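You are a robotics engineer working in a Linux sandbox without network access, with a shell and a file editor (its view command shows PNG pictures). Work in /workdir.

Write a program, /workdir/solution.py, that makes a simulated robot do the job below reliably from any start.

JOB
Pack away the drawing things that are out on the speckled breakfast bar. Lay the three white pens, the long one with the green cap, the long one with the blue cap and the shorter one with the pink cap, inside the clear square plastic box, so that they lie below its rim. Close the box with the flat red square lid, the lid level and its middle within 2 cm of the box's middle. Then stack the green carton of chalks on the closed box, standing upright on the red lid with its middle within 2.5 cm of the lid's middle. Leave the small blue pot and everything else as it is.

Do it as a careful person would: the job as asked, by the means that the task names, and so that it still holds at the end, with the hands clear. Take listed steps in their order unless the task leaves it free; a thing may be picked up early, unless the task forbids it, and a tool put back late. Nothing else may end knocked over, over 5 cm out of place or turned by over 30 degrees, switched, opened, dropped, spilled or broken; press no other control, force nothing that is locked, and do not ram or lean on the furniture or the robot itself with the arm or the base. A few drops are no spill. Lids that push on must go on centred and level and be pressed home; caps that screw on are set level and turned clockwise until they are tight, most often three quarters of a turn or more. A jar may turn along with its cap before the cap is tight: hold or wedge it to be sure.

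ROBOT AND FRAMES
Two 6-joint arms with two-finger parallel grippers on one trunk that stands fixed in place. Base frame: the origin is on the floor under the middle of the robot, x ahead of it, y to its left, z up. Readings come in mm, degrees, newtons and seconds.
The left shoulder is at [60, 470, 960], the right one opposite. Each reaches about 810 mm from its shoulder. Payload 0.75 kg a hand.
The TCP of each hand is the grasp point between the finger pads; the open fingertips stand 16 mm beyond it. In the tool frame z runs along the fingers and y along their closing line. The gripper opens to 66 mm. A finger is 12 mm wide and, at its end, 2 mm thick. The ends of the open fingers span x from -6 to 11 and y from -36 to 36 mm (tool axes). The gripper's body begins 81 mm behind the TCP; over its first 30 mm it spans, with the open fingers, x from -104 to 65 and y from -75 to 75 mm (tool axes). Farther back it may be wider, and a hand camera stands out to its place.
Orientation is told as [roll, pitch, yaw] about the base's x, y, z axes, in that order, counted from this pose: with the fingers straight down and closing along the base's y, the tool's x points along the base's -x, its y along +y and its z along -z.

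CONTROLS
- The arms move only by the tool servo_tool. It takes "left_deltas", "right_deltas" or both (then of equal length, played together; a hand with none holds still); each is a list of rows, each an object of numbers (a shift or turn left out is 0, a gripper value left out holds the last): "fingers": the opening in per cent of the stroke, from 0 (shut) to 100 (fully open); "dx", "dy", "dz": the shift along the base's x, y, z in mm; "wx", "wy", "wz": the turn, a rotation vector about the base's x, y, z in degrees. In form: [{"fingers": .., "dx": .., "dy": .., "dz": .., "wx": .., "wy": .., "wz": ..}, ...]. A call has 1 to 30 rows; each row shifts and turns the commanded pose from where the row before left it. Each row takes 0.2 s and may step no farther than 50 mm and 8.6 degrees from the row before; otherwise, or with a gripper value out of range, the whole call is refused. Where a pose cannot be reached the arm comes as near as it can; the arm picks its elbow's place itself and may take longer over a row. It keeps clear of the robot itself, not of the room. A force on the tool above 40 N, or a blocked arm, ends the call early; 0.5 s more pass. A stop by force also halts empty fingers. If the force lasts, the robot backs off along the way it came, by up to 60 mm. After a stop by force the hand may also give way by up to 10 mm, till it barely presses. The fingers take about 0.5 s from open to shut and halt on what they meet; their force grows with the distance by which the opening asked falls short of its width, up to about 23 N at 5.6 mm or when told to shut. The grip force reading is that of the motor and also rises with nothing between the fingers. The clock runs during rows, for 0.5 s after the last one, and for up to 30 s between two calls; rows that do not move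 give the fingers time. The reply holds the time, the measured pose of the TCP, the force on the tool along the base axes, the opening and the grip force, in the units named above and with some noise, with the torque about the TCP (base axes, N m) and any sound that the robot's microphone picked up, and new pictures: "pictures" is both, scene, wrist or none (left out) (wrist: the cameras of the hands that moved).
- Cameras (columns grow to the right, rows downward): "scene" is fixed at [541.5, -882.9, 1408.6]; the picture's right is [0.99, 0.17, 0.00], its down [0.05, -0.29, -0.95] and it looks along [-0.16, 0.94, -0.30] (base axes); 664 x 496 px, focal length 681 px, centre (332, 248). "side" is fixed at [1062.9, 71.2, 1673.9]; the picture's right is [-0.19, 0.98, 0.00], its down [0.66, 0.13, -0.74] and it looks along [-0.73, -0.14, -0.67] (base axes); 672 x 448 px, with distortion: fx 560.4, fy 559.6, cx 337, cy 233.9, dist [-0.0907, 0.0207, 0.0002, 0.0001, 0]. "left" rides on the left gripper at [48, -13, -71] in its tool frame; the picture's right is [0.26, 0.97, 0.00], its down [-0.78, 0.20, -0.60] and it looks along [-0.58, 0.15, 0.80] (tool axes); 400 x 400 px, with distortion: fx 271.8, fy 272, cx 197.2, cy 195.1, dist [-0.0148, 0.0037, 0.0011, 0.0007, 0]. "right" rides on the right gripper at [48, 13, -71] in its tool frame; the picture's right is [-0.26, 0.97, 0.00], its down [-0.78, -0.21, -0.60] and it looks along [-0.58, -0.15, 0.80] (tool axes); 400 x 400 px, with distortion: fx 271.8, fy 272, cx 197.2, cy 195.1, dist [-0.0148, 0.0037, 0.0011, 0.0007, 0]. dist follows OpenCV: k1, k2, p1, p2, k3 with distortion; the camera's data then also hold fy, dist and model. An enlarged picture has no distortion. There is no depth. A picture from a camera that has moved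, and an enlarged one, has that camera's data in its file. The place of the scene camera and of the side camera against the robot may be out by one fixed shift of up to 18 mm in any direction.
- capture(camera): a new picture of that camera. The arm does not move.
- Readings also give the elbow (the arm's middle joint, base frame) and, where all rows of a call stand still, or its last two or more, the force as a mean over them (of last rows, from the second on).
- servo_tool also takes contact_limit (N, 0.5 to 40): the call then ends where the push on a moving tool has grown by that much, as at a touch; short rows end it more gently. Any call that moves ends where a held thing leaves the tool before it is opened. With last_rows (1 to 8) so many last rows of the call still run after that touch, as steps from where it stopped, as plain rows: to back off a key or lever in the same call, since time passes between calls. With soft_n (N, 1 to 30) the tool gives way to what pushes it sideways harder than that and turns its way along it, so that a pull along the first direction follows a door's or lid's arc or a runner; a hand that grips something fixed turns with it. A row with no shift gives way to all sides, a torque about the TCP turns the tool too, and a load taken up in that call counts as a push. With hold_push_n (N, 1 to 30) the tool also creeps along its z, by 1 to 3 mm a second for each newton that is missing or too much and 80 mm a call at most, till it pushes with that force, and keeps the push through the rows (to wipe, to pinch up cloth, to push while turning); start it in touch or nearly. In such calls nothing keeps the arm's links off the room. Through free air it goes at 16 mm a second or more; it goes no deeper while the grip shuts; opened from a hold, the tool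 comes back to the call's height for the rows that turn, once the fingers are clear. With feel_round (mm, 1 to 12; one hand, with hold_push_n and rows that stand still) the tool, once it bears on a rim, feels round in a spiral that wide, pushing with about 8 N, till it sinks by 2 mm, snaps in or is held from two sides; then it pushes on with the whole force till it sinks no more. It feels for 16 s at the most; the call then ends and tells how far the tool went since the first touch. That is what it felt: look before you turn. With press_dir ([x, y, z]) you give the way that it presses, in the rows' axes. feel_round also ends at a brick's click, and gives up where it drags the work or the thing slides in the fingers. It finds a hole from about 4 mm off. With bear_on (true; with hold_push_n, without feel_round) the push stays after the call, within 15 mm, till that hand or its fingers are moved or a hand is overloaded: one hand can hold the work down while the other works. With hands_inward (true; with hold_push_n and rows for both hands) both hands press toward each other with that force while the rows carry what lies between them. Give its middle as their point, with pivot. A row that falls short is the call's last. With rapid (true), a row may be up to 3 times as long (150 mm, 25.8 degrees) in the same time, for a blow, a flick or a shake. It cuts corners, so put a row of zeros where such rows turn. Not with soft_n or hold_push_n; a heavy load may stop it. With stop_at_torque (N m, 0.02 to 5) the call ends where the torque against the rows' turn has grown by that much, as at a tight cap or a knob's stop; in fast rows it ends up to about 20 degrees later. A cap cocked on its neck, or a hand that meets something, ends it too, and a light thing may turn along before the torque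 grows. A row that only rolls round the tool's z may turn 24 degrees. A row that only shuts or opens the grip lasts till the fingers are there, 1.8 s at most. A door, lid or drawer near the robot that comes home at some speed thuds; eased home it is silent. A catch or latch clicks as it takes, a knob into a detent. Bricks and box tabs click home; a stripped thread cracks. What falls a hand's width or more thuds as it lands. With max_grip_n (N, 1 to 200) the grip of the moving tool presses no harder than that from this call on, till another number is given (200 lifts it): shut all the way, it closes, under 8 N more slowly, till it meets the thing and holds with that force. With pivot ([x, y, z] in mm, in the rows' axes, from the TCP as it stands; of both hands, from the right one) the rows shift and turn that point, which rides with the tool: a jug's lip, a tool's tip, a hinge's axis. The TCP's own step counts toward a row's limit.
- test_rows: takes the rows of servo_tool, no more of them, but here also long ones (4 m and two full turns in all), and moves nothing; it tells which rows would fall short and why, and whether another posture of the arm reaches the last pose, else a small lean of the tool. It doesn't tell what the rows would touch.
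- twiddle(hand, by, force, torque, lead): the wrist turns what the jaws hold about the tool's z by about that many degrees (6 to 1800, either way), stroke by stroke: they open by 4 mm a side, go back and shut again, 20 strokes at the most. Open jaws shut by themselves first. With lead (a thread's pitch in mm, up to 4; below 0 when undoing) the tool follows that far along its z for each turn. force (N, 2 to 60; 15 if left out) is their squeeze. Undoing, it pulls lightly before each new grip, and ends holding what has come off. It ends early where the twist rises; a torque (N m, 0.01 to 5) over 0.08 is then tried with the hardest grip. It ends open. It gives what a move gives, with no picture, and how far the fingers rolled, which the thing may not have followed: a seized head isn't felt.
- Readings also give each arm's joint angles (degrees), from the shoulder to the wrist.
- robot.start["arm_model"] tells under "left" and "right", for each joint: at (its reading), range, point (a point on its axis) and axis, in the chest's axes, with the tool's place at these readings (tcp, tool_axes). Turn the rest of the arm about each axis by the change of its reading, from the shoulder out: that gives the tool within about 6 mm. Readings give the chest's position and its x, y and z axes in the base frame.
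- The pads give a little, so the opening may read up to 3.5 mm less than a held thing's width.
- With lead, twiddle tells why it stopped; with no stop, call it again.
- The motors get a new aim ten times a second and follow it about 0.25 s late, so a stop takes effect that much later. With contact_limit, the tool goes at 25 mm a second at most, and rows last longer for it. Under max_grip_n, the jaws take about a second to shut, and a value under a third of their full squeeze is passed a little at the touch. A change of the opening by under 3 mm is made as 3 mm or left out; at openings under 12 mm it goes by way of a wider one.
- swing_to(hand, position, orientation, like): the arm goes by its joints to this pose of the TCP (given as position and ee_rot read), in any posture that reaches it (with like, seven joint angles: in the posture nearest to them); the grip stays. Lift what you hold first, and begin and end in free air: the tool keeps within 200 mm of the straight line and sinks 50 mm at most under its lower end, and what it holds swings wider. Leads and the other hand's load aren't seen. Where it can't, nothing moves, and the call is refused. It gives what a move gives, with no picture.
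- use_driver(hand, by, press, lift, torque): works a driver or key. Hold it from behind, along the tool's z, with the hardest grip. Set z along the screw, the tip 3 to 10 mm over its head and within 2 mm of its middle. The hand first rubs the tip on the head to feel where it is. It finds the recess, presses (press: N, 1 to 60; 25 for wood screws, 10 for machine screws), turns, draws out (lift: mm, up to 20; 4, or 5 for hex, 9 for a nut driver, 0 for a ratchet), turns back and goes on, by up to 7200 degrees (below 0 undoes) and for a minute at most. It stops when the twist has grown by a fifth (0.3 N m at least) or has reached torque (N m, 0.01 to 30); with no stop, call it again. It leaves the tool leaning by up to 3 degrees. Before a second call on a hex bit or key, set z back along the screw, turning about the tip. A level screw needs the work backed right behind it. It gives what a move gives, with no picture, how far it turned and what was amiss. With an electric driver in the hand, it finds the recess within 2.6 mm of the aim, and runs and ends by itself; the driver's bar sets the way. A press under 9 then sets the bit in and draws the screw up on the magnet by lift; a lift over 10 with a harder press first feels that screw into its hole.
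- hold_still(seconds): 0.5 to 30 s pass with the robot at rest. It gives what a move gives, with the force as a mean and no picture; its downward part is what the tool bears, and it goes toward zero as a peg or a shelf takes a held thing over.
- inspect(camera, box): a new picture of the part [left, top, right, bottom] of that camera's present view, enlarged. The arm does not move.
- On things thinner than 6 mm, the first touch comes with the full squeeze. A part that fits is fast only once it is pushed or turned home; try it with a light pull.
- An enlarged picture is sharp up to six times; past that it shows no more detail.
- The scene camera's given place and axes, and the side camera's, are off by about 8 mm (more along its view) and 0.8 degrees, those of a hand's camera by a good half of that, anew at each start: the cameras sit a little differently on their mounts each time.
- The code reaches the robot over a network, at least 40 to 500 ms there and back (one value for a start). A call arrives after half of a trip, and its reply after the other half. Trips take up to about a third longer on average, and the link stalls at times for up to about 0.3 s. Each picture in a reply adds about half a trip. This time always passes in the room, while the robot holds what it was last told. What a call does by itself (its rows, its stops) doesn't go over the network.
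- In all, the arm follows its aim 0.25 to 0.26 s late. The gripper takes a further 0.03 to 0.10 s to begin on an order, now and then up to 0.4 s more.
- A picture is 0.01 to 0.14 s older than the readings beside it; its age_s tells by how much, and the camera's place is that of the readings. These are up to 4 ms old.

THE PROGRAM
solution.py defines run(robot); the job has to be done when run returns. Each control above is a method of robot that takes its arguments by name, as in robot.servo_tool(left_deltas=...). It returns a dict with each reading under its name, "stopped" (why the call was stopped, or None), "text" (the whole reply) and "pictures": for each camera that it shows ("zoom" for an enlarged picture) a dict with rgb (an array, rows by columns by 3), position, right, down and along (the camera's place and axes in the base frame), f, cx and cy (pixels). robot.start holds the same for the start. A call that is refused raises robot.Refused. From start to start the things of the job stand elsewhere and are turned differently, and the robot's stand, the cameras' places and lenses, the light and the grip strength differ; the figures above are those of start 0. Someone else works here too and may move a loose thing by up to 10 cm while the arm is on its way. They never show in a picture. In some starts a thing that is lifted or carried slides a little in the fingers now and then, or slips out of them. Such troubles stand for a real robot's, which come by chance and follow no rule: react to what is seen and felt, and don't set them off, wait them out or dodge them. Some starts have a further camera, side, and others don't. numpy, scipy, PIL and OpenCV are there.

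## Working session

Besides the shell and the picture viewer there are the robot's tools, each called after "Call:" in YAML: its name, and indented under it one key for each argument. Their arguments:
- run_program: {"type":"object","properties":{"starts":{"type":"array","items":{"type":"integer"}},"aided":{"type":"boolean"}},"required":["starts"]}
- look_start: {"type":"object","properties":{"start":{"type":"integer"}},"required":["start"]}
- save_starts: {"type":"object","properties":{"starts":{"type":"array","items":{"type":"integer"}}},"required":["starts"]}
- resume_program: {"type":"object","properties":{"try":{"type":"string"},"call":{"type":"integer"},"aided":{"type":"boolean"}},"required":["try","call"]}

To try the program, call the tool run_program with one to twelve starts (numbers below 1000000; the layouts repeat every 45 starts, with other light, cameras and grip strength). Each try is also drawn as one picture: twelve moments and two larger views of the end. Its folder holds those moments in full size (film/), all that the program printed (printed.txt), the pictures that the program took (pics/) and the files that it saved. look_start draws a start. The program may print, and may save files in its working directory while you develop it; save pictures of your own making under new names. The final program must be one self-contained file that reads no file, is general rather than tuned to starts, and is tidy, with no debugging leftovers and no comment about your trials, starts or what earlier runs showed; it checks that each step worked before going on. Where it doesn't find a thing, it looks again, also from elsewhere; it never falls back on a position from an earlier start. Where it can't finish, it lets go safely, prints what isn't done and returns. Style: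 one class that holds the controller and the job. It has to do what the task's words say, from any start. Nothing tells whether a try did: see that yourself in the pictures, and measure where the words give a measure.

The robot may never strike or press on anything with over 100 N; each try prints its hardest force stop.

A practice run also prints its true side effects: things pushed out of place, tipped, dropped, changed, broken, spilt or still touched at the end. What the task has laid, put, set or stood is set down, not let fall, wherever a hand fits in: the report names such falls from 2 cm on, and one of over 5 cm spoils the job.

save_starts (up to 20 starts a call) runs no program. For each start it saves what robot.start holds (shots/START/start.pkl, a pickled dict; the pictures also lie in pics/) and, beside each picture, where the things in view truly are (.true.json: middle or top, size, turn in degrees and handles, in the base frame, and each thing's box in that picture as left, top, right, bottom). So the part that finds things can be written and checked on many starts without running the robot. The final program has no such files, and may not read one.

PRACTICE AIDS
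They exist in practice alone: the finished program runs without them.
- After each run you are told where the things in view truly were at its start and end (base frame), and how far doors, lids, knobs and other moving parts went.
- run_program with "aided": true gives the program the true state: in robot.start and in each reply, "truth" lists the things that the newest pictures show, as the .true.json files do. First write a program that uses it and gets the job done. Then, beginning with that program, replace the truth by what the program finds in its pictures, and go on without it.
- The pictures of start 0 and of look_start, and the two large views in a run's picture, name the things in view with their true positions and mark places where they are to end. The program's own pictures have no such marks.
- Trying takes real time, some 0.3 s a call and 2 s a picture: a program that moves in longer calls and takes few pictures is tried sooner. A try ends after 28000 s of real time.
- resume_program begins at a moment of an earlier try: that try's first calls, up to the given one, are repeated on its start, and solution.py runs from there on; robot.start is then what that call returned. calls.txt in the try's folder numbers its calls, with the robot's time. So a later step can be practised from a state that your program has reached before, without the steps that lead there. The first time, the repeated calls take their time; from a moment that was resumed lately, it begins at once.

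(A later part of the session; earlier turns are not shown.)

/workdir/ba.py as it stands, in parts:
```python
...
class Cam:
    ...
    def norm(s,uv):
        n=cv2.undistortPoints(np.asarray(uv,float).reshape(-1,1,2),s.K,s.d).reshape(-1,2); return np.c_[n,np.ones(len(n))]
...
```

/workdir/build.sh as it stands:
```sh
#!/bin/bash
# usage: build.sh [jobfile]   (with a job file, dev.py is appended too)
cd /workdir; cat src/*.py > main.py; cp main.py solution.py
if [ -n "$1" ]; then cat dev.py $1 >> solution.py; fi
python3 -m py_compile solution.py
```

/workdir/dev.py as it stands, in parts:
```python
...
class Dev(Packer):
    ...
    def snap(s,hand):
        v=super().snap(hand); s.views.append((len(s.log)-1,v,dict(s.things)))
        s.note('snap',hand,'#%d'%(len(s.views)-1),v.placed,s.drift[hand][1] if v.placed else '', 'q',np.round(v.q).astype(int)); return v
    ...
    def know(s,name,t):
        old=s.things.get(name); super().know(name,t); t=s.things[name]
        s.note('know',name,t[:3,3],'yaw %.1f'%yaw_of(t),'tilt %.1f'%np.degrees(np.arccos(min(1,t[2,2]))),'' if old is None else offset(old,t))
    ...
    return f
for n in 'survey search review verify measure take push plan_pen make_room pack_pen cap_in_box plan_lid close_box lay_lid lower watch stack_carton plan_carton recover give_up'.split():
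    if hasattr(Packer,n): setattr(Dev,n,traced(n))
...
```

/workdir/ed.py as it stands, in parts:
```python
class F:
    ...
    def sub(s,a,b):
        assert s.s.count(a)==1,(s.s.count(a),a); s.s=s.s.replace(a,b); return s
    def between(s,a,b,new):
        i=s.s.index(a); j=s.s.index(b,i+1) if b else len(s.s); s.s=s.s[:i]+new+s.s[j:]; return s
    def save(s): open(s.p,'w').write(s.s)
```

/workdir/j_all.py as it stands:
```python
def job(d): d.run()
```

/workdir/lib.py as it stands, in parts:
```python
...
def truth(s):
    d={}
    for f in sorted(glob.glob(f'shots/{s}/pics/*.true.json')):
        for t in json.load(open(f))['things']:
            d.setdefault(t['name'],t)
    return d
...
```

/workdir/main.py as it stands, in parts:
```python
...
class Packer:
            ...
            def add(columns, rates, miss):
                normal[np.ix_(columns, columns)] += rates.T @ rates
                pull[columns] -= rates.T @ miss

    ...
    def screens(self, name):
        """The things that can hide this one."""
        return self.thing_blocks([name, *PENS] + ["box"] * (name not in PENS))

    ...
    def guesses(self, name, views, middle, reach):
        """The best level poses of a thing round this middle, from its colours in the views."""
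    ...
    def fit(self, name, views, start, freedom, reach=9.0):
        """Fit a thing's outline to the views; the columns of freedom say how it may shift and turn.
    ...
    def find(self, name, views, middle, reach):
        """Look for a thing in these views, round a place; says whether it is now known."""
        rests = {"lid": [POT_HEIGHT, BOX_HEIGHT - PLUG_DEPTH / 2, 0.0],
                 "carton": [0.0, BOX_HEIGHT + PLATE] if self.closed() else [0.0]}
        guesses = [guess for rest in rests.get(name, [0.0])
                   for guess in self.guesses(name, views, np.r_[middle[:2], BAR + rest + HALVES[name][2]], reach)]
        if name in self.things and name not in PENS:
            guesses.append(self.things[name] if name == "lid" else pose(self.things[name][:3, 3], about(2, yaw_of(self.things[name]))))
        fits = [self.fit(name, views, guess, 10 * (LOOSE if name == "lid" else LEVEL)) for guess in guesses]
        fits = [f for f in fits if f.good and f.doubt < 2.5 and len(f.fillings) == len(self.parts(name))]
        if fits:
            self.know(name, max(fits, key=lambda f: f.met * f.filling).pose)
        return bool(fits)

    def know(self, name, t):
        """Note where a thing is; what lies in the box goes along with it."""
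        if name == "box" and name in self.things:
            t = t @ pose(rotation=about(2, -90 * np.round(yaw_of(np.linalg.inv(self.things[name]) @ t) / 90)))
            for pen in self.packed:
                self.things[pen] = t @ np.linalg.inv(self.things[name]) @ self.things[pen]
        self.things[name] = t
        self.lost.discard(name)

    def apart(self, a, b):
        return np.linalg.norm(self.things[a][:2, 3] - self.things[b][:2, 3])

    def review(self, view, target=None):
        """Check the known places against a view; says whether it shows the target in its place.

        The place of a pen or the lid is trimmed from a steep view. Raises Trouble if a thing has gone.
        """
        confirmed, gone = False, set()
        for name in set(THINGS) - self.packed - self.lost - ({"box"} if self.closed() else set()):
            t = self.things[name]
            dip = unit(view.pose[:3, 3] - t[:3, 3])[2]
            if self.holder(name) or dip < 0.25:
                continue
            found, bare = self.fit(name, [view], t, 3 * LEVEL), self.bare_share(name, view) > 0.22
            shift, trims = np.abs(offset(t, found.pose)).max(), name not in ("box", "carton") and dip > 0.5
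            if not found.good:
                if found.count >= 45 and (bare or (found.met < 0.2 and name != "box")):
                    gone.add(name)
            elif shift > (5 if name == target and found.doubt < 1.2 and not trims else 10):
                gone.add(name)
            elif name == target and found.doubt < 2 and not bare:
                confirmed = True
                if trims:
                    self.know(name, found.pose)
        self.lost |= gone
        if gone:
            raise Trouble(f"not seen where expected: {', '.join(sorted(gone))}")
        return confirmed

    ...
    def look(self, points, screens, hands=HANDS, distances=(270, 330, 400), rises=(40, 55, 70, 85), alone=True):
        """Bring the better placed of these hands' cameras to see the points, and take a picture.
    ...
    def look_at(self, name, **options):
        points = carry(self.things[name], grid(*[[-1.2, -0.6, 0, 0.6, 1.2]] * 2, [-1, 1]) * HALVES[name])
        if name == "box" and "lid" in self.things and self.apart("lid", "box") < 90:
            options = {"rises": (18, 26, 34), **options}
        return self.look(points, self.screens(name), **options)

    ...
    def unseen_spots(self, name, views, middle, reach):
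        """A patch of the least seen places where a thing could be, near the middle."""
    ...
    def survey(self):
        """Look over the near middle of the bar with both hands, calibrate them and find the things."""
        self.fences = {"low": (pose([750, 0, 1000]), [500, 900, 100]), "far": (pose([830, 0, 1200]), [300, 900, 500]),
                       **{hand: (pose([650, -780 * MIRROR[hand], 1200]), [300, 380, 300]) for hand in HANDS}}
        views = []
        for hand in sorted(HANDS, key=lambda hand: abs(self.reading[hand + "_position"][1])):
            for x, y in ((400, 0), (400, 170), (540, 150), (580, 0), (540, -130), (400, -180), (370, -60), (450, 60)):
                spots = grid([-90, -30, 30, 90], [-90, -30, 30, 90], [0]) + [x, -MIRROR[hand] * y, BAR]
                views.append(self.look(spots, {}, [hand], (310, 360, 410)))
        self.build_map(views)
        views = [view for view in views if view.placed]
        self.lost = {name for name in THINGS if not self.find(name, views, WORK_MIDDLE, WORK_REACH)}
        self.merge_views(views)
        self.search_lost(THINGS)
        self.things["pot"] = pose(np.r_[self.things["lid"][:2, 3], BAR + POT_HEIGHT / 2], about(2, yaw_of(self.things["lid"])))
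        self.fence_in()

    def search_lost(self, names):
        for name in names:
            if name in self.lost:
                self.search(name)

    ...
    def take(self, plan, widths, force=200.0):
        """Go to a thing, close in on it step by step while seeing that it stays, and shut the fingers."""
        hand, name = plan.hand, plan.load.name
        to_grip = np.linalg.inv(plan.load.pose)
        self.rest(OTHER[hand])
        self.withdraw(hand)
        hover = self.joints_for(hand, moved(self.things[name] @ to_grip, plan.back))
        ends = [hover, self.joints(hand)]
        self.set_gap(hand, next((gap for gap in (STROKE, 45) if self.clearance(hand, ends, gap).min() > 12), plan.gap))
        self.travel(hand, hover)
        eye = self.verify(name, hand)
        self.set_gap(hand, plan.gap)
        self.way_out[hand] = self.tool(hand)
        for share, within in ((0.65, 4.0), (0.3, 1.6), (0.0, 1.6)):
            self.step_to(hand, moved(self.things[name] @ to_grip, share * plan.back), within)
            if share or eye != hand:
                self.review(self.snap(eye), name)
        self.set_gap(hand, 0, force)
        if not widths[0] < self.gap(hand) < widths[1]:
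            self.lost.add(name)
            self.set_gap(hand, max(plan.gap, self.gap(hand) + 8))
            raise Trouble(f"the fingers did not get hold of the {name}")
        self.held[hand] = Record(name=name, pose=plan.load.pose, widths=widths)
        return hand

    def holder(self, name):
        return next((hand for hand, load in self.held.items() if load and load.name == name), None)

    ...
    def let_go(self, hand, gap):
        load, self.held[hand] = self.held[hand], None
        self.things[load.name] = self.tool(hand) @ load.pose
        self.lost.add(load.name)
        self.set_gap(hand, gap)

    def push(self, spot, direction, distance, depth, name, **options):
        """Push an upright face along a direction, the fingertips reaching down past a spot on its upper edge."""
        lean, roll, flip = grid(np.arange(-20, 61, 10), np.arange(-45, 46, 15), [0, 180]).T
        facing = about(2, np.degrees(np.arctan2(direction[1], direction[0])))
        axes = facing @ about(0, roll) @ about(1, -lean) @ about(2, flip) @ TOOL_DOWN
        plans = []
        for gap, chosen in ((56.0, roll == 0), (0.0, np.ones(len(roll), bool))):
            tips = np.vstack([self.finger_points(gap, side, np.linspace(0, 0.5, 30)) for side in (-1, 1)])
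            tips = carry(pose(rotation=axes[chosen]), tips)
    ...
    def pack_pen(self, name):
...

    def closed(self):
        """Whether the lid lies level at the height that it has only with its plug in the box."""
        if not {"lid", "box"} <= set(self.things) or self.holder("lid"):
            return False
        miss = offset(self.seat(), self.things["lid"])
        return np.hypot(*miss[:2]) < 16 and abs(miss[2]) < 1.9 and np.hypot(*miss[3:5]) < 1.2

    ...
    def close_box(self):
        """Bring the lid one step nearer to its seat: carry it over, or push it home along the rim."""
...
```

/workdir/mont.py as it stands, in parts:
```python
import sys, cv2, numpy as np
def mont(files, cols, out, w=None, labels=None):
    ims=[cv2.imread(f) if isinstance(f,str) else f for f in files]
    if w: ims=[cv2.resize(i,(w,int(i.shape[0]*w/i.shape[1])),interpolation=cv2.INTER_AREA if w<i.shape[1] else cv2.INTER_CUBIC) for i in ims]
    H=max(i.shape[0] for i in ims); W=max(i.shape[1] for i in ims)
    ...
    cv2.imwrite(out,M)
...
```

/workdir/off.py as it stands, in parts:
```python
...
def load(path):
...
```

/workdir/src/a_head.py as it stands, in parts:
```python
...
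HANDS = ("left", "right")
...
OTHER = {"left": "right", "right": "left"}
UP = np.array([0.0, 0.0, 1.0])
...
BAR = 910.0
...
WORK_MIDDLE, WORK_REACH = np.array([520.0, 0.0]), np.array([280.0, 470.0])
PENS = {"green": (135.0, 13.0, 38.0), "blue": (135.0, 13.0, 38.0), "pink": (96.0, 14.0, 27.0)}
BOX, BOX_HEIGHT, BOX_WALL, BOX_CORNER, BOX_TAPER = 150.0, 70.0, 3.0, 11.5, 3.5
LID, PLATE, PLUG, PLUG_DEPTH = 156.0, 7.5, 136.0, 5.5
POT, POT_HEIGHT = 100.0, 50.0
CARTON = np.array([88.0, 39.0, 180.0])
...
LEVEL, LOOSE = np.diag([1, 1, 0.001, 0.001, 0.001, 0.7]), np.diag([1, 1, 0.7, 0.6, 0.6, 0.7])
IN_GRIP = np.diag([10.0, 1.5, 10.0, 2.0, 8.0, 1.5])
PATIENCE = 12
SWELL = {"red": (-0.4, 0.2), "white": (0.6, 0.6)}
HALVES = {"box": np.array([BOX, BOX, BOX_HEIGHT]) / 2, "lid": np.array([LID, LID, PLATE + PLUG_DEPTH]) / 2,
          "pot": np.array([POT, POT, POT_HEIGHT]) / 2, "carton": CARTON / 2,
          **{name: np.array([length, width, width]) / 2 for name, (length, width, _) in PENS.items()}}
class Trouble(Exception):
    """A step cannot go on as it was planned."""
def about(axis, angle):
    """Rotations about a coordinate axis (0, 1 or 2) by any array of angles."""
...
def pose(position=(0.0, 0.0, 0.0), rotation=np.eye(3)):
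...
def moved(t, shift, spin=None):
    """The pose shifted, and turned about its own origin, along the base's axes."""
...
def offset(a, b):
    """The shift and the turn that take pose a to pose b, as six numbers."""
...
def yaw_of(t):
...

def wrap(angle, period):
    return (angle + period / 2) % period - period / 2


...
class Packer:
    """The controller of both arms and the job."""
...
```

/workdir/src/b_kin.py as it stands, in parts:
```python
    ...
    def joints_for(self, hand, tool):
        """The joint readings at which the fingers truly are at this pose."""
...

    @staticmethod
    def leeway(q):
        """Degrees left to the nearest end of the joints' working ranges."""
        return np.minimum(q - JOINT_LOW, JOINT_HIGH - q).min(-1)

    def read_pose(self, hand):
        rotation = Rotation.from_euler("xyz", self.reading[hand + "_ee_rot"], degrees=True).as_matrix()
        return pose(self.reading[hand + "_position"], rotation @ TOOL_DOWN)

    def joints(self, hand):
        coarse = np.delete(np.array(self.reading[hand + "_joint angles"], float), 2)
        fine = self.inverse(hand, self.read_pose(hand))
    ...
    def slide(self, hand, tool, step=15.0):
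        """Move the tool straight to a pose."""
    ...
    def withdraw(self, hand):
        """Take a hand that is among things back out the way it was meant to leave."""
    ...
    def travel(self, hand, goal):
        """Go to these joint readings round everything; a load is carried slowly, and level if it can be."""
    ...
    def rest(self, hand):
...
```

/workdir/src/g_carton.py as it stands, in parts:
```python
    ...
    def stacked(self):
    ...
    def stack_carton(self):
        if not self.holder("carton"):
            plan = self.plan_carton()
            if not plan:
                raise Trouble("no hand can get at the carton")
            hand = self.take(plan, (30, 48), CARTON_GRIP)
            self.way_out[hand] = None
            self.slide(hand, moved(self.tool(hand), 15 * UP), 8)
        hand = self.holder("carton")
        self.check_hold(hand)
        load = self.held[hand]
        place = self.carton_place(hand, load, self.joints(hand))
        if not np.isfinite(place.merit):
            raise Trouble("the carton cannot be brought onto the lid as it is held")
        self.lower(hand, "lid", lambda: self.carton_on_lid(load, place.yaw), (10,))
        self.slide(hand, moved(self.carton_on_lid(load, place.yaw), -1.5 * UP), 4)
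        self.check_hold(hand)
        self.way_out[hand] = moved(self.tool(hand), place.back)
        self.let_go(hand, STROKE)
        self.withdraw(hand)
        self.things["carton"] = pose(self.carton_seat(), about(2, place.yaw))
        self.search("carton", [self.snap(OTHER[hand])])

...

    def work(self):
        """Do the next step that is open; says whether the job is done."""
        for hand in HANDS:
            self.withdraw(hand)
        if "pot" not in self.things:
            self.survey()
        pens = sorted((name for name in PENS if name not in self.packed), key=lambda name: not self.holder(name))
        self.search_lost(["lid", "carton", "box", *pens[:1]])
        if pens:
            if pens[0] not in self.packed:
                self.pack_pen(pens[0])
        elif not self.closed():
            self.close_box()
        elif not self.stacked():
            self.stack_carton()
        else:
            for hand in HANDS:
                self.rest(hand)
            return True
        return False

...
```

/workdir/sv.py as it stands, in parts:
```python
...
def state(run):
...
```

```bash
cd /workdir; ./build.sh j_all.py; time python3 replay.py runs/010_start12 40; nproc; free -g
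```

```text
[0 t0 w0]  > survey
[3 t7 w0]   snap right #0 False  q [37 -6 95 43 53 96]
[5 t10 w0]   snap right #1 False  q [ 27  10  60  28  94 114]
[7 t14 w0]   snap right #2 False  q [ 47   9  68 -14  65 155]
[9 t16 w0]   snap right #3 False  q [ 65  30  37 -27  72 150]
[11 t19 w0]   snap right #4 False  q [ 52  28  49   3  48 149]
[13 t22 w0]   snap right #5 False  q [ 77   7  82 -25  34 160]
[15 t27 w1]   snap right #6 False  q [76  8 74 -6 74 68]
[18 t35 w1]   snap right #7 False  q [ 71  13  68 -48  89 -96]
[21 t47 w1]   snap left #8 False  q [35 -4 92 46 59 92]
[23 t50 w1]   snap left #9 False  q [ 26  14  53  31 100 106]
[25 t54 w1]   snap left #10 False  q [ 46   7  70 -10  63 149]
[27 t56 w1]   snap left #11 False  q [ 56  26  37 -18  71 164]
[29 t59 w1]   snap left #12 False  q [ 50  29  46  10  50 141]
[31 t63 w1]   snap left #13 False  q [52 16 59 36 71 66]
[34 t73 w1]   snap left #14 False  q [  70   14   60  -30   78 -116]
[36 t76 w2]   snap left #15 False  q [  67   -5   94  -47   59 -119]
[36 t76 w11]   know lid [ 459.  -341.1  964.9] yaw 0.7 tilt 0.5 
[36 t76 w14]   know box [ 456.2 -104.3  945. ] yaw 1.4 tilt 0.0 
[36 t76 w17]   know green [ 370.4 -221.9  916.5] yaw 1.1 tilt 0.0 
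[36 t76 w20]   know blue [366.   27.9 916.5] yaw 0.9 tilt 0.0 
[36 t76 w23]   know pink [ 556.1 -137.1  917. ] yaw 90.5 tilt 0.0 
[36 t76 w23]   > search carton
parted at 38/240: capture
2
               total        used        free      shared  buff/cache   available
Mem:               3           0           3           0           0           3
Swap:              0           0           0
real	0m24.018s
user	0m30.581s
sys	0m0.493s
```

```bash
cd /workdir; cat off.py lib.py; cat t_det.py | head -60; cat t_prep.py
```

```text
# offline replay helpers
import pickle, numpy as np, importlib, time, cv2
import main as M
from main import *
from lib import truth
np.set_printoptions(precision=2,suppress=True,linewidth=200)
class FakeRobot:
    class Refused(Exception): pass
    def __init__(s,start): s.start=start
def load(path):
    log=pickle.load(open(path+'/log.pkl','rb'))
    p=Packer(FakeRobot(log[0][2])); views=[]
    for c,a,r in log[1:]:
        p.reading.update(r)
        if c=='capture' and a['camera'] in HANDS:
            views.append(p.make_view(a['camera'],r['pictures'][a['camera']]))
    return p,views,log
import pickle, json, glob, numpy as np
def truth(s):
    d={}
    for f in sorted(glob.glob(f'shots/{s}/pics/*.true.json')):
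        for t in json.load(open(f))['things']:
            d.setdefault(t['name'],t)
    return d
def start(s): return pickle.load(open(f'shots/{s}/start.pkl','rb'))
from off import *
from mont import mont
import sys
NAMES={'lid':'food box lid','carton':'chalks box','box':'food box','green':'green felt pen','blue':'blue felt pen','pink':'pink marker pen'}
def draw(p,v,things,scale=1.5):
    I=cv2.resize(v.rgb[...,::-1],None,fx=scale,fy=scale,interpolation=cv2.INTER_CUBIC)
    for n,t in things.items():
        if n=='pot': continue
        for part,_ in p.parts(n):
            P,N=p.outline(v,carry(t,part))
            for u in p.project(v,P): cv2.circle(I,tuple(np.int32(np.clip((u+.5)*scale,-9,9999))),0,(255,0,255),-1)
    return I
if __name__=='__main__':
  for s in map(int,sys.argv[1:]):
    p,V=pickle.load(open(f'v/prep{s}.pkl','rb')); T=truth(s); print(s,'edge',p.edge-T['food box lid']['centre'][0])
    for n,tn in NAMES.items():
        t0=time.time(); z=BAR+HALVES[n][2]+(50 if n=='lid' else 0)
        G=p.guesses(n,V,np.array([500,0,z]),np.array([260,450])); t1=time.time(); R=[]
        for g in G:
            f=p.fit(n,V,g,loose=n=='lid'); f.fill=p.filling(n,V,f.pose); R.append(f)
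        if not R: print(n,'none'); continue
        f=max(R,key=lambda f:f.met*f.fill); p.things[n]=f.pose
        print('  ',n,f.pose[:3,3]-T[tn]['centre'],'yaw %.1f'%wrap(yaw_of(f.pose)-T[tn]['yaw'],90),'tilt',f.pose[:2,2]*57.3,'doubt %.2f'%f.doubt.max(),[(round(r.met,2),round(float(r.fill),2)) for r in R],'%.1f %.1f'%(t1-t0,time.time()-t1))
    mont([draw(p,v,p.things) for v in V[::3]],3,f'v/det{s}.png')
    pickle.dump((p,V),open(f'v/det{s}.pkl','wb'))
from off import *
out={}
for s in (0,2,4,6,9,12):
    p,views,log=load(f'runs/006_start{s}')
    V=[v for v in views if v.gap>60]; p.build_map(V)
    for h in HANDS:
        eye,e=p.finger_edges(h,V); m=np.sum((p.project(eye,e[:,:3])-e[:,3:5])*e[:,5:],1)
        print(s,h,p.arm_error[h][15:],len(e),'rms %.2f'%m.std(), np.abs([offset(p.model_tool(h,v.q,p.arm_error[h])@p.mount(h),v.pose) for v in V if v.hand==h]).max(0))
    pickle.dump((p,V),open(f'v/prep{s}.pkl','wb'))
```

```bash
cd /workdir; cat > t_c.py <<'E'
from sv import *
import sys
p,views,log=state(sys.argv[1]); name=sys.argv[2]
vs=[v for i,v,th in views[:16] if v.placed]
first=next(th for i,v,th in views if len(th)>=7)
print(first[name][:3,3],yaw_of(first[name]))
p.things={'lid':first['lid']} if name=='carton' else {k:v for k,v in first.items() if k!=name}
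for g in p.guesses(name,vs,np.r_[WORK_MIDDLE,BAR+HALVES[name][2]],WORK_REACH):
    f=p.fit(name,vs,g,10*LEVEL)
    print(g[:3,3],yaw_of(g),'->',f.pose[:3,3],yaw_of(f.pose),f.count,f.met,f.doubt,f.fillings)
for k,v in enumerate(vs):
    f=p.fit(name,[v],first[name],3*LEVEL)
    print(k,offset(first[name],f.pose),f.count,'%.2f %.2f'%(f.met,f.doubt),f.fillings)
E
python3 t_c.py runs/010_start12 carton
```

```text
[ 526.91 -228.82 1000.  ] -179.16626374461993
[ 569.87 -236.13 1000.  ] 135.0 -> [ 581.21 -253.95 1000.  ] 127.01784445593054 471 0.36134453781512604 0.8352312932759635 [np.float32(0.8863567)]
[ 501.87 -240.13 1000.  ] 115.0 -> [ 508.55 -252.05 1000.  ] 115.36933919701912 551 0.13848920863309352 0.9214818109074783 [np.float32(0.94363534)]
[ 553.87 -256.13 1000.  ] 50.0 -> [ 534.84 -237.4  1000.  ] 48.80184155495156 575 0.4086206896551724 1.133502284265184 [np.float32(0.8673255)]
0 [ 0.59  0.45  0.   -0.   -0.    0.09] 48 0.75 0.87 [np.float32(0.8983289)]
1 [0.91 0.96 0.   0.   0.   0.5 ] 39 0.73 1.65 [np.float32(0.9998311)]
2 [ 1.01  1.05 -0.   -0.    0.   -0.38] 75 0.78 1.00 [np.float32(0.9923452)]
3 [ 0.71  0.6   0.   -0.    0.    0.33] 81 0.62 1.99 [np.float32(0.9354691)]
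4 [0. 0. 0. 0. 0. 0.] 0 0.00 3.00 []
5 [0. 0. 0. 0. 0. 0.] 0 0.00 3.00 []
6 [0. 0. 0. 0. 0. 0.] 3 0.00 3.00 [np.float32(0.0)]
7 [ 0.36  0.46  0.    0.   -0.    0.54] 59 0.92 0.93 [np.float32(0.96901256)]
8 [ 1.2   0.77 -0.    0.   -0.    0.08] 41 0.30 3.00 [np.float32(0.5316944)]
9 [0. 0. 0. 0. 0. 0.] 0 0.00 3.00 []
10 [0. 0. 0. 0. 0. 0.] 0 0.00 3.00 []
11 [ 6.46 -7.42  0.   -0.   -0.    3.19] 43 0.58 1.60 [np.float32(0.8878869)]
12 [ 1.57  0.3   0.    0.   -0.    0.02] 82 0.57 2.00 [np.float32(0.857024)]
13 [ 1.04  0.49  0.    0.   -0.    0.07] 35 0.33 2.27 [np.float32(0.78623587)]
14 [ 1.06  0.63 -0.    0.    0.   -0.16] 75 0.55 2.39 [np.float32(0.8536536)]
15 [ 0.97  0.71 -0.    0.   -0.    0.1 ] 43 0.38 3.00 [np.float32(0.59898704)]
```

```bash
cd /workdir; cat > t_c.py <<'E'
from sv import *
import sys,time,glob
from lib import truth
name='carton'
def sets():
    for r in ['runs/009_start0','runs/010_start0','runs/010_start2','runs/010_start12','runs/010_start23']:
        try: p,views,log=state(r)
        except Exception as e: print(r,e); continue
        vs=[v for i,v,th in views[:16] if v.placed]
        yield r,p,vs,truth(int(r.split('start')[1]))
    for s in (0,2,4,6,9,12):
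        p0,V=pickle.load(open(f'v/prep{s}.pkl','rb')); p=Packer(p0.robot); p.__dict__.update(p0.__dict__)
        yield s,p,[v for v in V if v.placed],truth(s)
for r,p,vs,T in sets():
    p.things={}; c=np.array(T['chalks box']['centre']); print(r,c,len(vs))
    t0=time.time()
    for g in p.guesses(name,vs,np.r_[WORK_MIDDLE,BAR+HALVES[name][2]],WORK_REACH):
        out=[]
        for a in (0,60,120):
            f=p.fit(name,vs,g@pose(rotation=about(2,a)),30*LEVEL,27.)
            f=p.fit(name,vs,f.pose,10*LEVEL)
            out.append('%s %4.0f %.2f'%(np.round(f.pose[:2,3]-c[:2]),wrap(yaw_of(f.pose),180),f.met))
        print('  ',g[:2,3]-c[:2],yaw_of(g),'->',' | '.join(out))
    print('  ',time.time()-t0)
E
python3 t_c.py
```

```text
runs/009_start0 [ 655.   96. 1000.] 16
   [-5.13 -4.13] 0.0 -> [ 3. -3.]   -0 0.93 | [3. 7.]   57 0.15 | [ 3. -3.]   -0 0.93
   [22.87 -4.13] 0.0 -> [ 3. -3.]   -0 0.93 | [2. 7.]   56 0.16 | [-21. -27.]   90 0.41
   [50.87 -0.13] 10.0 -> [ 3. -3.]   -0 0.93 | [-21. -27.]  -90 0.41 | [ 3. -3.]   -0 0.93
   2.848207712173462
runs/010_start0 [ 655.   96. 1000.] 16
   [-5.13 -4.13] 0.0 -> [ 4. -3.]   -0 0.93 | [-28. -30.]   79 0.34 | [ 4. -3.]   -0 0.93
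   [22.87 -4.13] 0.0 -> [ 4. -3.]   -0 0.93 | [1. 7.]   55 0.14 | [-20. -27.]  -89 0.41
   [50.87 -0.13] 10.0 -> [ 4. -3.]   -0 0.93 | [-20. -27.]  -90 0.41 | [ 4. -3.]   -0 0.93
   2.5349369049072266
runs/010_start2 [ 690. -179. 1000.] 16
   [-12.13   6.87] 5.0 -> [-0.  2.]    0 0.92 | [-0.  2.]    0 0.92 | [ 12. -14.]  -64 0.32
   [27.87  2.87] 165.0 -> [-0.  2.]    0 0.92 | [-0.  2.]    0 0.92 | [ 12. -14.]  -64 0.32
   [51.87 -5.13] 160.0 -> [-0.  2.]    0 0.92 | [-0.  2.]    0 0.92 | [ 12. -14.]  -64 0.32
   1.8900377750396729
runs/010_start12 [ 521. -239. 1000.] 16
   [48.87  2.87] 135.0 -> [ 58. -17.]  -57 0.38 | [ 7. 11.]    1 0.64 | [ 25. -10.]   37 0.38
   [-19.13  -1.13] 115.0 -> [ -9. -11.]  -75 0.18 | [ 7. 11.]    1 0.64 | [8. 9.]   51 0.42
   [12.87  6.87] 25.000000000000004 -> [ 7. 11.]    1 0.64 | [ 25. -10.]   37 0.38 | [ 7. 11.]    1 0.64
   2.5465469360351562
runs/010_start23 [ 584.  136. 1000.] 16
   [-14.13  -8.13] 165.0 -> [-3. -3.]   -1 0.92 | [-3. -3.]   -1 0.92 | [-14. -17.]  -25 0.38
   [13.87 -8.13] 10.0 -> [-3. -3.]   -1 0.92 | [-12.  -9.]  -37 0.24 | [-3. -3.]   -1 0.92
   [-30.13  11.87] 50.0 -> [-3. -3.]   -1 0.92 | [-12.  -9.]  -37 0.25 | [-3. -3.]   -1 0.92
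   2.840310573577881
0 [ 655.   96. 1000.] 14
   [-5.13 -4.13] 175.0 -> [ 3. -2.]   -0 0.89 | [-23.  -4.]   42 0.14 | [-21. -26.]  -89 0.41
   [22.87 -4.13] 5.0 -> [ 3. -2.]   -0 0.89 | [-22.   4.]  -88 0.14 | [-24. -26.]   88 0.42
   [46.87  3.87] 14.999999999999998 -> [ 3. -2.]   -0 0.89 | [ -4. -15.]  -22 0.46 | [ 3. -2.]   -0 0.89
   2.519885778427124
2 [ 690. -179. 1000.] 15
   [-44.13   2.87] 5.0 -> [-0.  1.]   -0 0.98 | [-1.  1.]    0 0.98 | [-10. -19.]  -40 0.47
   [-8.13  2.87] 5.0 -> [-0.  1.]   -0 0.98 | [-0.  1.]   -0 0.98 | [-10. -19.]  -40 0.47
   [19.87  2.87] 175.0 -> [-0.  1.]   -0 0.98 | [-0.  1.]   -0 0.98 | [ 21. -18.]  -74 0.33
   2.4431545734405518
4 [ 592.  -93. 1000.] 16
   [-10.13  -3.13] 175.0 -> [-4.  0.]   -0 0.88 | [-23.  23.]   82 0.37 | [-14. -20.]  -37 0.33
   [17.87 -3.13] 0.0 -> [-4.  0.]   -0 0.88 | [-27.  25.]   90 0.42 | [-14. -20.]  -37 0.32
   [45.87 -7.13] 170.0 -> [-4.  0.]   -0 0.88 | [-4.  0.]   -0 0.88 | [-7. 11.]   29 0.20
   2.996185302734375
6 [ 667.  -99. 1000.] 15
   [-9.13  2.87] 0.0 -> [1. 2.]    1 0.95 | [-5. 15.]   34 0.28 | [-36.  13.]  -50 0.16
   [18.87  2.87] 0.0 -> [1. 2.]    1 0.95 | [-5. 15.]   33 0.28 | [-35.  13.]  -51 0.15
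   [46.87  2.87] 5.0 -> [1. 2.]    1 0.95 | [-23.  26.]   90 0.41 | [1. 2.]    1 0.95
   2.525214672088623
9 [ 679. -126. 1000.] 15
   [-29.13  -2.13] 0.0 -> [-7. -2.]   -0 0.95 | [-7. -2.]   -0 0.95 | [-31.  22.]   89 0.48
   [-57.13  -2.13] 0.0 -> [-7. -2.]   -0 0.95 | [-7. -2.]   -0 0.95 | [-31.  22.]   89 0.48
   [ -5.13 -10.13] 175.0 -> [-7. -2.]   -0 0.95 | [-7. -2.]   -0 0.95 | [-16. -24.]  -43 0.29
   2.4103174209594727
12 [ 521. -239. 1000.] 14
   [ 8.87 10.87] 5.0 -> [8. 8.]    1 0.78 | [8. 8.]    1 0.78 | [8. 8.]    1 0.78
   [-15.13  -1.13] 119.99999999999999 -> [-10. -11.]  -62 0.13 | [8. 8.]    1 0.78 | [12. -0.]   58 0.31
   [48.87  2.87] 135.0 -> [ 35. -16.]  -88 0.47 | [8. 8.]    1 0.78 | [13. -1.]   58 0.31
   3.0264852046966553
```

```bash
cd /workdir; cat ed.py; cat > /tmp/e1.py <<'E'
import sys; sys.path.insert(0,'/workdir')
from ed import F
F('d_find').sub('''                 "carton": [0.0, BOX_HEIGHT + PLATE] if self.closed() else [0.0]}''',
'''                 "carton": [0.0, BOX_HEIGHT + PLATE] if self.packed == set(PENS) else [0.0]}''').sub(
'''        if name in self.things and name not in PENS:
            guesses.append(self.things[name] if name == "lid" else pose(self.things[name][:3, 3], about(2, yaw_of(self.things[name]))))
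''','''        if name == "carton":
            guesses = [self.fit(name, views, guess @ pose(rotation=about(2, angle)), 30 * LEVEL, 27.0).pose
                       for guess in guesses for angle in (0, 60, 120)]
        if name in self.things and name not in PENS:
            last = self.things[name]
            guesses.append(last if name == "lid" else self.levelled(last, self.resting_height(name, last)))
''').sub('''        rests = {"lid": [POT_HEIGHT, BOX_HEIGHT - PLUG_DEPTH / 2, 0.0],
                 "carton": [0.0, BOX_HEIGHT + PLATE] if self.packed == set(PENS) else [0.0]}
        guesses = [guess for rest in rests.get(name, [0.0])
                   for guess in self.guesses(name, views, np.r_[middle[:2], BAR + rest + HALVES[name][2]], reach)]
''','''        rests = {"lid": [POT_HEIGHT, BOX_HEIGHT - PLUG_DEPTH / 2, 0.0],
                 "carton": [0.0, BOX_HEIGHT + PLATE] if self.packed == set(PENS) else [0.0]}
        heights = BAR + HALVES[name][2] + np.array(rests.get(name, [0.0]))
        guesses = [guess for z in heights for guess in self.guesses(name, views, np.r_[middle[:2], z], reach)]
''').sub('''self.levelled(last, self.resting_height(name, last)))''','''levelled(last, heights[np.abs(heights - last[2, 3]).argmin()]))''').sub(
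'''        """Note where a thing is; what lies in the box goes along with it."""
''','''        """Note where a thing is; the box goes along with its seated lid, and the pens with their box."""
        if name == "lid" and self.closed() and self.seated(t):
            lid = self.things["lid"]
            self.know("box", levelled(t, 0) @ np.linalg.inv(levelled(lid, 0)) @ self.things["box"])
        if name == "lid" and "pot" in self.things and abs(t[2, 3] - BAR - POT_HEIGHT - HALVES["lid"][2]) < 5:
            if np.linalg.norm(t[:2, 3] - self.things["pot"][:2, 3]) > 25:
                self.things["pot"] = levelled(t, BAR + POT_HEIGHT / 2)
''').sub('''        self.things["pot"] = pose(np.r_[self.things["lid"][:2, 3], BAR + POT_HEIGHT / 2], about(2, yaw_of(self.things["lid"])))
''','''        self.things["pot"] = levelled(self.things["lid"], BAR + POT_HEIGHT / 2)
''').save()
F('a_head').sub('''def wrap(angle''','''def levelled(t, height):
    return pose([t[0, 3], t[1, 3], height], about(2, yaw_of(t)))


def wrap(angle''').save()
F('e_job').sub('''        t = self.things[name]
        self.know(name, pose(np.r_[t[:2, 3], BAR + BOX_WALL + HALVES[name][2]], about(2, yaw_of(t))))
''','''        self.know(name, levelled(self.things[name], BAR + BOX_WALL + HALVES[name][2]))
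''').sub('''        self.held[hand] = Record(name=name, pose=plan.load.pose, widths=widths)
''','''        self.held[hand] = Record(name=name, pose=plan.load.pose, widths=widths, origin=self.things[name], plan=plan)
''').sub('''    def push(self, spot''','''    def put_back(self, hand):
        """Set a load down where it was taken."""
        load = self.held[hand]
        tool = load.origin @ np.linalg.inv(load.pose)
        self.rest(OTHER[hand])
        self.travel(hand, self.joints_for(hand, moved(tool, 30 * UP)))
        self.snap(hand)
        self.slide(hand, tool, 7)
        self.way_out[hand] = moved(tool, load.plan.back)
        self.let_go(hand, load.plan.gap)
        self.withdraw(hand)

    def push(self, spot''').sub('''        if not np.isfinite(place.merit):
            raise Trouble(f"the {name} pen cannot''','''        if not np.isfinite(place.merit):
            self.put_back(hand)
            raise Trouble(f"the {name} pen cannot''').save()
F('f_lid').between('''    def closed(self):''','''    @staticmethod
    def pitched''','''    @staticmethod
    def seated(lid):
        """Whether a lid lies level at the height that it has only with its plug in the box."""
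        return abs(lid[2, 3] + HALVES["lid"][2] - BAR - BOX_HEIGHT - PLATE) < 1.9 and lid[2, 2] > np.cos(np.radians(1.2))

    def closed(self):
        if not {"lid", "box"} <= set(self.things) or self.holder("lid"):
            return False
        return self.apart("lid", "box") < 16 and self.seated(self.things["lid"])

''').sub('''        if not np.isfinite(place.merit):
''','''        if not np.isfinite(place.merit):
            self.put_back(hand)
''').save()
g=F('g_carton').sub('''        if not np.isfinite(place.merit):
''','''        if not np.isfinite(place.merit):
            self.put_back(hand)
''')
g.save()
s=open('/workdir/src/g_carton.py').read()
s=s[:s.index('    def work(self):')]+'''    def open_steps(self):
        """The things that are not yet where they belong, in the order of the job."""
        if "pot" not in self.things:
            return [*PENS, "lid", "carton"]
        pens = sorted((name for name in PENS if name not in self.packed), key=lambda name: not self.holder(name))
        on_top = not self.holder("carton") and self.things["carton"][2, 3] > BAR + BOX_HEIGHT + CARTON[2] / 2 - 10
        return pens + ["lid"] * (not on_top and not self.closed()) + ["carton"] * (not self.stacked())

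    def work(self):
        """Do the next step that is open; says whether the job is done."""
        for hand in HANDS:
            self.withdraw(hand)
        if "pot" not in self.things:
            self.survey()
        self.search_lost(["lid", "carton", "box", *self.open_steps()[:1]])
        name = next(iter(self.open_steps()), None)
        for hand, load in self.held.items():
            if load and load.name != name:
                self.put_back(hand)
        if name in self.lost:
            return False
        if name in PENS:
            self.pack_pen(name)
        elif name == "lid":
            self.close_box()
        elif name == "carton":
            self.stack_carton()
        return name is None

    def finish(self):
        """Set down what is held and take the hands clear."""
        for hand in sorted(HANDS, key=lambda hand: not self.held[hand]):
            for _ in range(3):
                try:
                    if self.held[hand]:
                        self.put_back(hand)
                    self.rest(hand)
                    break
                except Trouble as trouble:
                    print(f"Trouble: {trouble}.")

    def run(self):
        troubles = 0
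        for _ in range(3 * PATIENCE):
            try:
                if self.work():
                    break
            except Trouble as trouble:
                print(f"Trouble: {trouble}.")
                troubles += 1
                if troubles == PATIENCE:
                    break
        self.finish()
        words = {"lid": "the box is not closed", "carton": "the carton does not stand on the lid"}
        left = [words.get(name, f"the {name} pen is not in the box") for name in self.open_steps()]
        print(f"Not done: {'; '.join(left)}." if left else "The pens are in the box, the lid is on and the carton stands on it.")
'''
open('/workdir/src/g_carton.py','w').write(s)
E
python3 /tmp/e1.py; sed -i 's/^PATIENCE = 12/PATIENCE = 16/' src/a_head.py; sed -i "s/recover give_up/put_back finish/" dev.py; ./build.sh j_all.py;  python3 replay.py runs/010_start12 25
```

```text
class F:
    def __init__(s,n): s.p='/workdir/src/'+n+'.py'; s.s=open(s.p).read()
    def sub(s,a,b):
        assert s.s.count(a)==1,(s.s.count(a),a); s.s=s.s.replace(a,b); return s
    def between(s,a,b,new):
        i=s.s.index(a); j=s.s.index(b,i+1) if b else len(s.s); s.s=s.s[:i]+new+s.s[j:]; return s
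    def save(s): open(s.p,'w').write(s.s)
[15 t27 w1]   snap right #6 False  q [76  8 74 -6 74 68]
[18 t35 w1]   snap right #7 False  q [ 71  13  68 -48  89 -96]
[21 t47 w1]   snap left #8 False  q [35 -4 92 46 59 92]
[23 t50 w1]   snap left #9 False  q [ 26  14  53  31 100 106]
[25 t54 w1]   snap left #10 False  q [ 46   7  70 -10  63 149]
[27 t56 w1]   snap left #11 False  q [ 56  26  37 -18  71 164]
[29 t59 w1]   snap left #12 False  q [ 50  29  46  10  50 141]
[31 t63 w1]   snap left #13 False  q [52 16 59 36 71 66]
[34 t73 w2]   snap left #14 False  q [  70   14   60  -30   78 -116]
[36 t76 w2]   snap left #15 False  q [  67   -5   94  -47   59 -119]
[36 t76 w11]   know lid [ 459.  -341.1  964.9] yaw 0.7 tilt 0.5 
[36 t76 w14]   know carton [ 528.  -228.3 1000. ] yaw -179.1 tilt 0.0 
[36 t76 w15]   know box [ 456.2 -104.3  945. ] yaw 1.4 tilt 0.0 
[36 t76 w18]   know green [ 370.4 -221.9  916.5] yaw 1.1 tilt 0.0 
[36 t76 w21]   know blue [366.   27.9 916.5] yaw 0.9 tilt 0.0 
[36 t76 w24]   know pink [ 556.1 -137.1  917. ] yaw 90.5 tilt 0.0 
[36 t76 w25]  > pack_pen green
[36 t76 w25]   > plan_pen green
[36 t76 w26]   < plan_pen merit 13.4 right
[36 t76 w26]   > take
[39 t112 w26]    > verify green right
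[40 t112 w26]     snap right #16 True [-0.1  0.5 -0.3  0.1  0.   0. ] q [ 36  -8  71  -9  97 -67]
[40 t112 w26]     > review green
[40 t112 w26]      know green [ 370.4 -221.8  916.5] yaw 1.7 tilt 0.0 [ 0.   0.1 -0.   0.  -0.   0.7]
[40 t112 w26]     < review True
parted at 41/240: servo_tool
```

```bash
cd /workdir; cat > /tmp/e1.py <<'E'
import sys; sys.path.insert(0,'/workdir')
from ed import F
F('d_find').between('''        for attempt in range(0 if known else 4, 10):''','''    def survey(self):''','''        for attempt in range(0 if known else 4, 11):
            middle, reach = (self.things[name][:2, 3], (135, 135)) if attempt < 4 else (WORK_MIDDLE, WORK_REACH)
            with suppress(Trouble):
                if attempt >= 2:
                    views.append(self.look(self.unseen_spots(name, views, middle, reach), self.screens(name)))
                elif attempt or not views:
                    views.append(self.look_at(name))
                if self.find(name, views, middle, reach):
                    self.lost.add(name)
                    views.append(self.look_at(name))
                    if self.find(name, views, self.things[name][:2, 3], 20):
                        return
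        raise Trouble(f"the {name} was not found")

''').save()
F('a_head').sub('''from types import''','''from contextlib import suppress
from types import''').save()
E
python3 /tmp/e1.py; ./build.sh j_all.py
```

```text
(no output)
```

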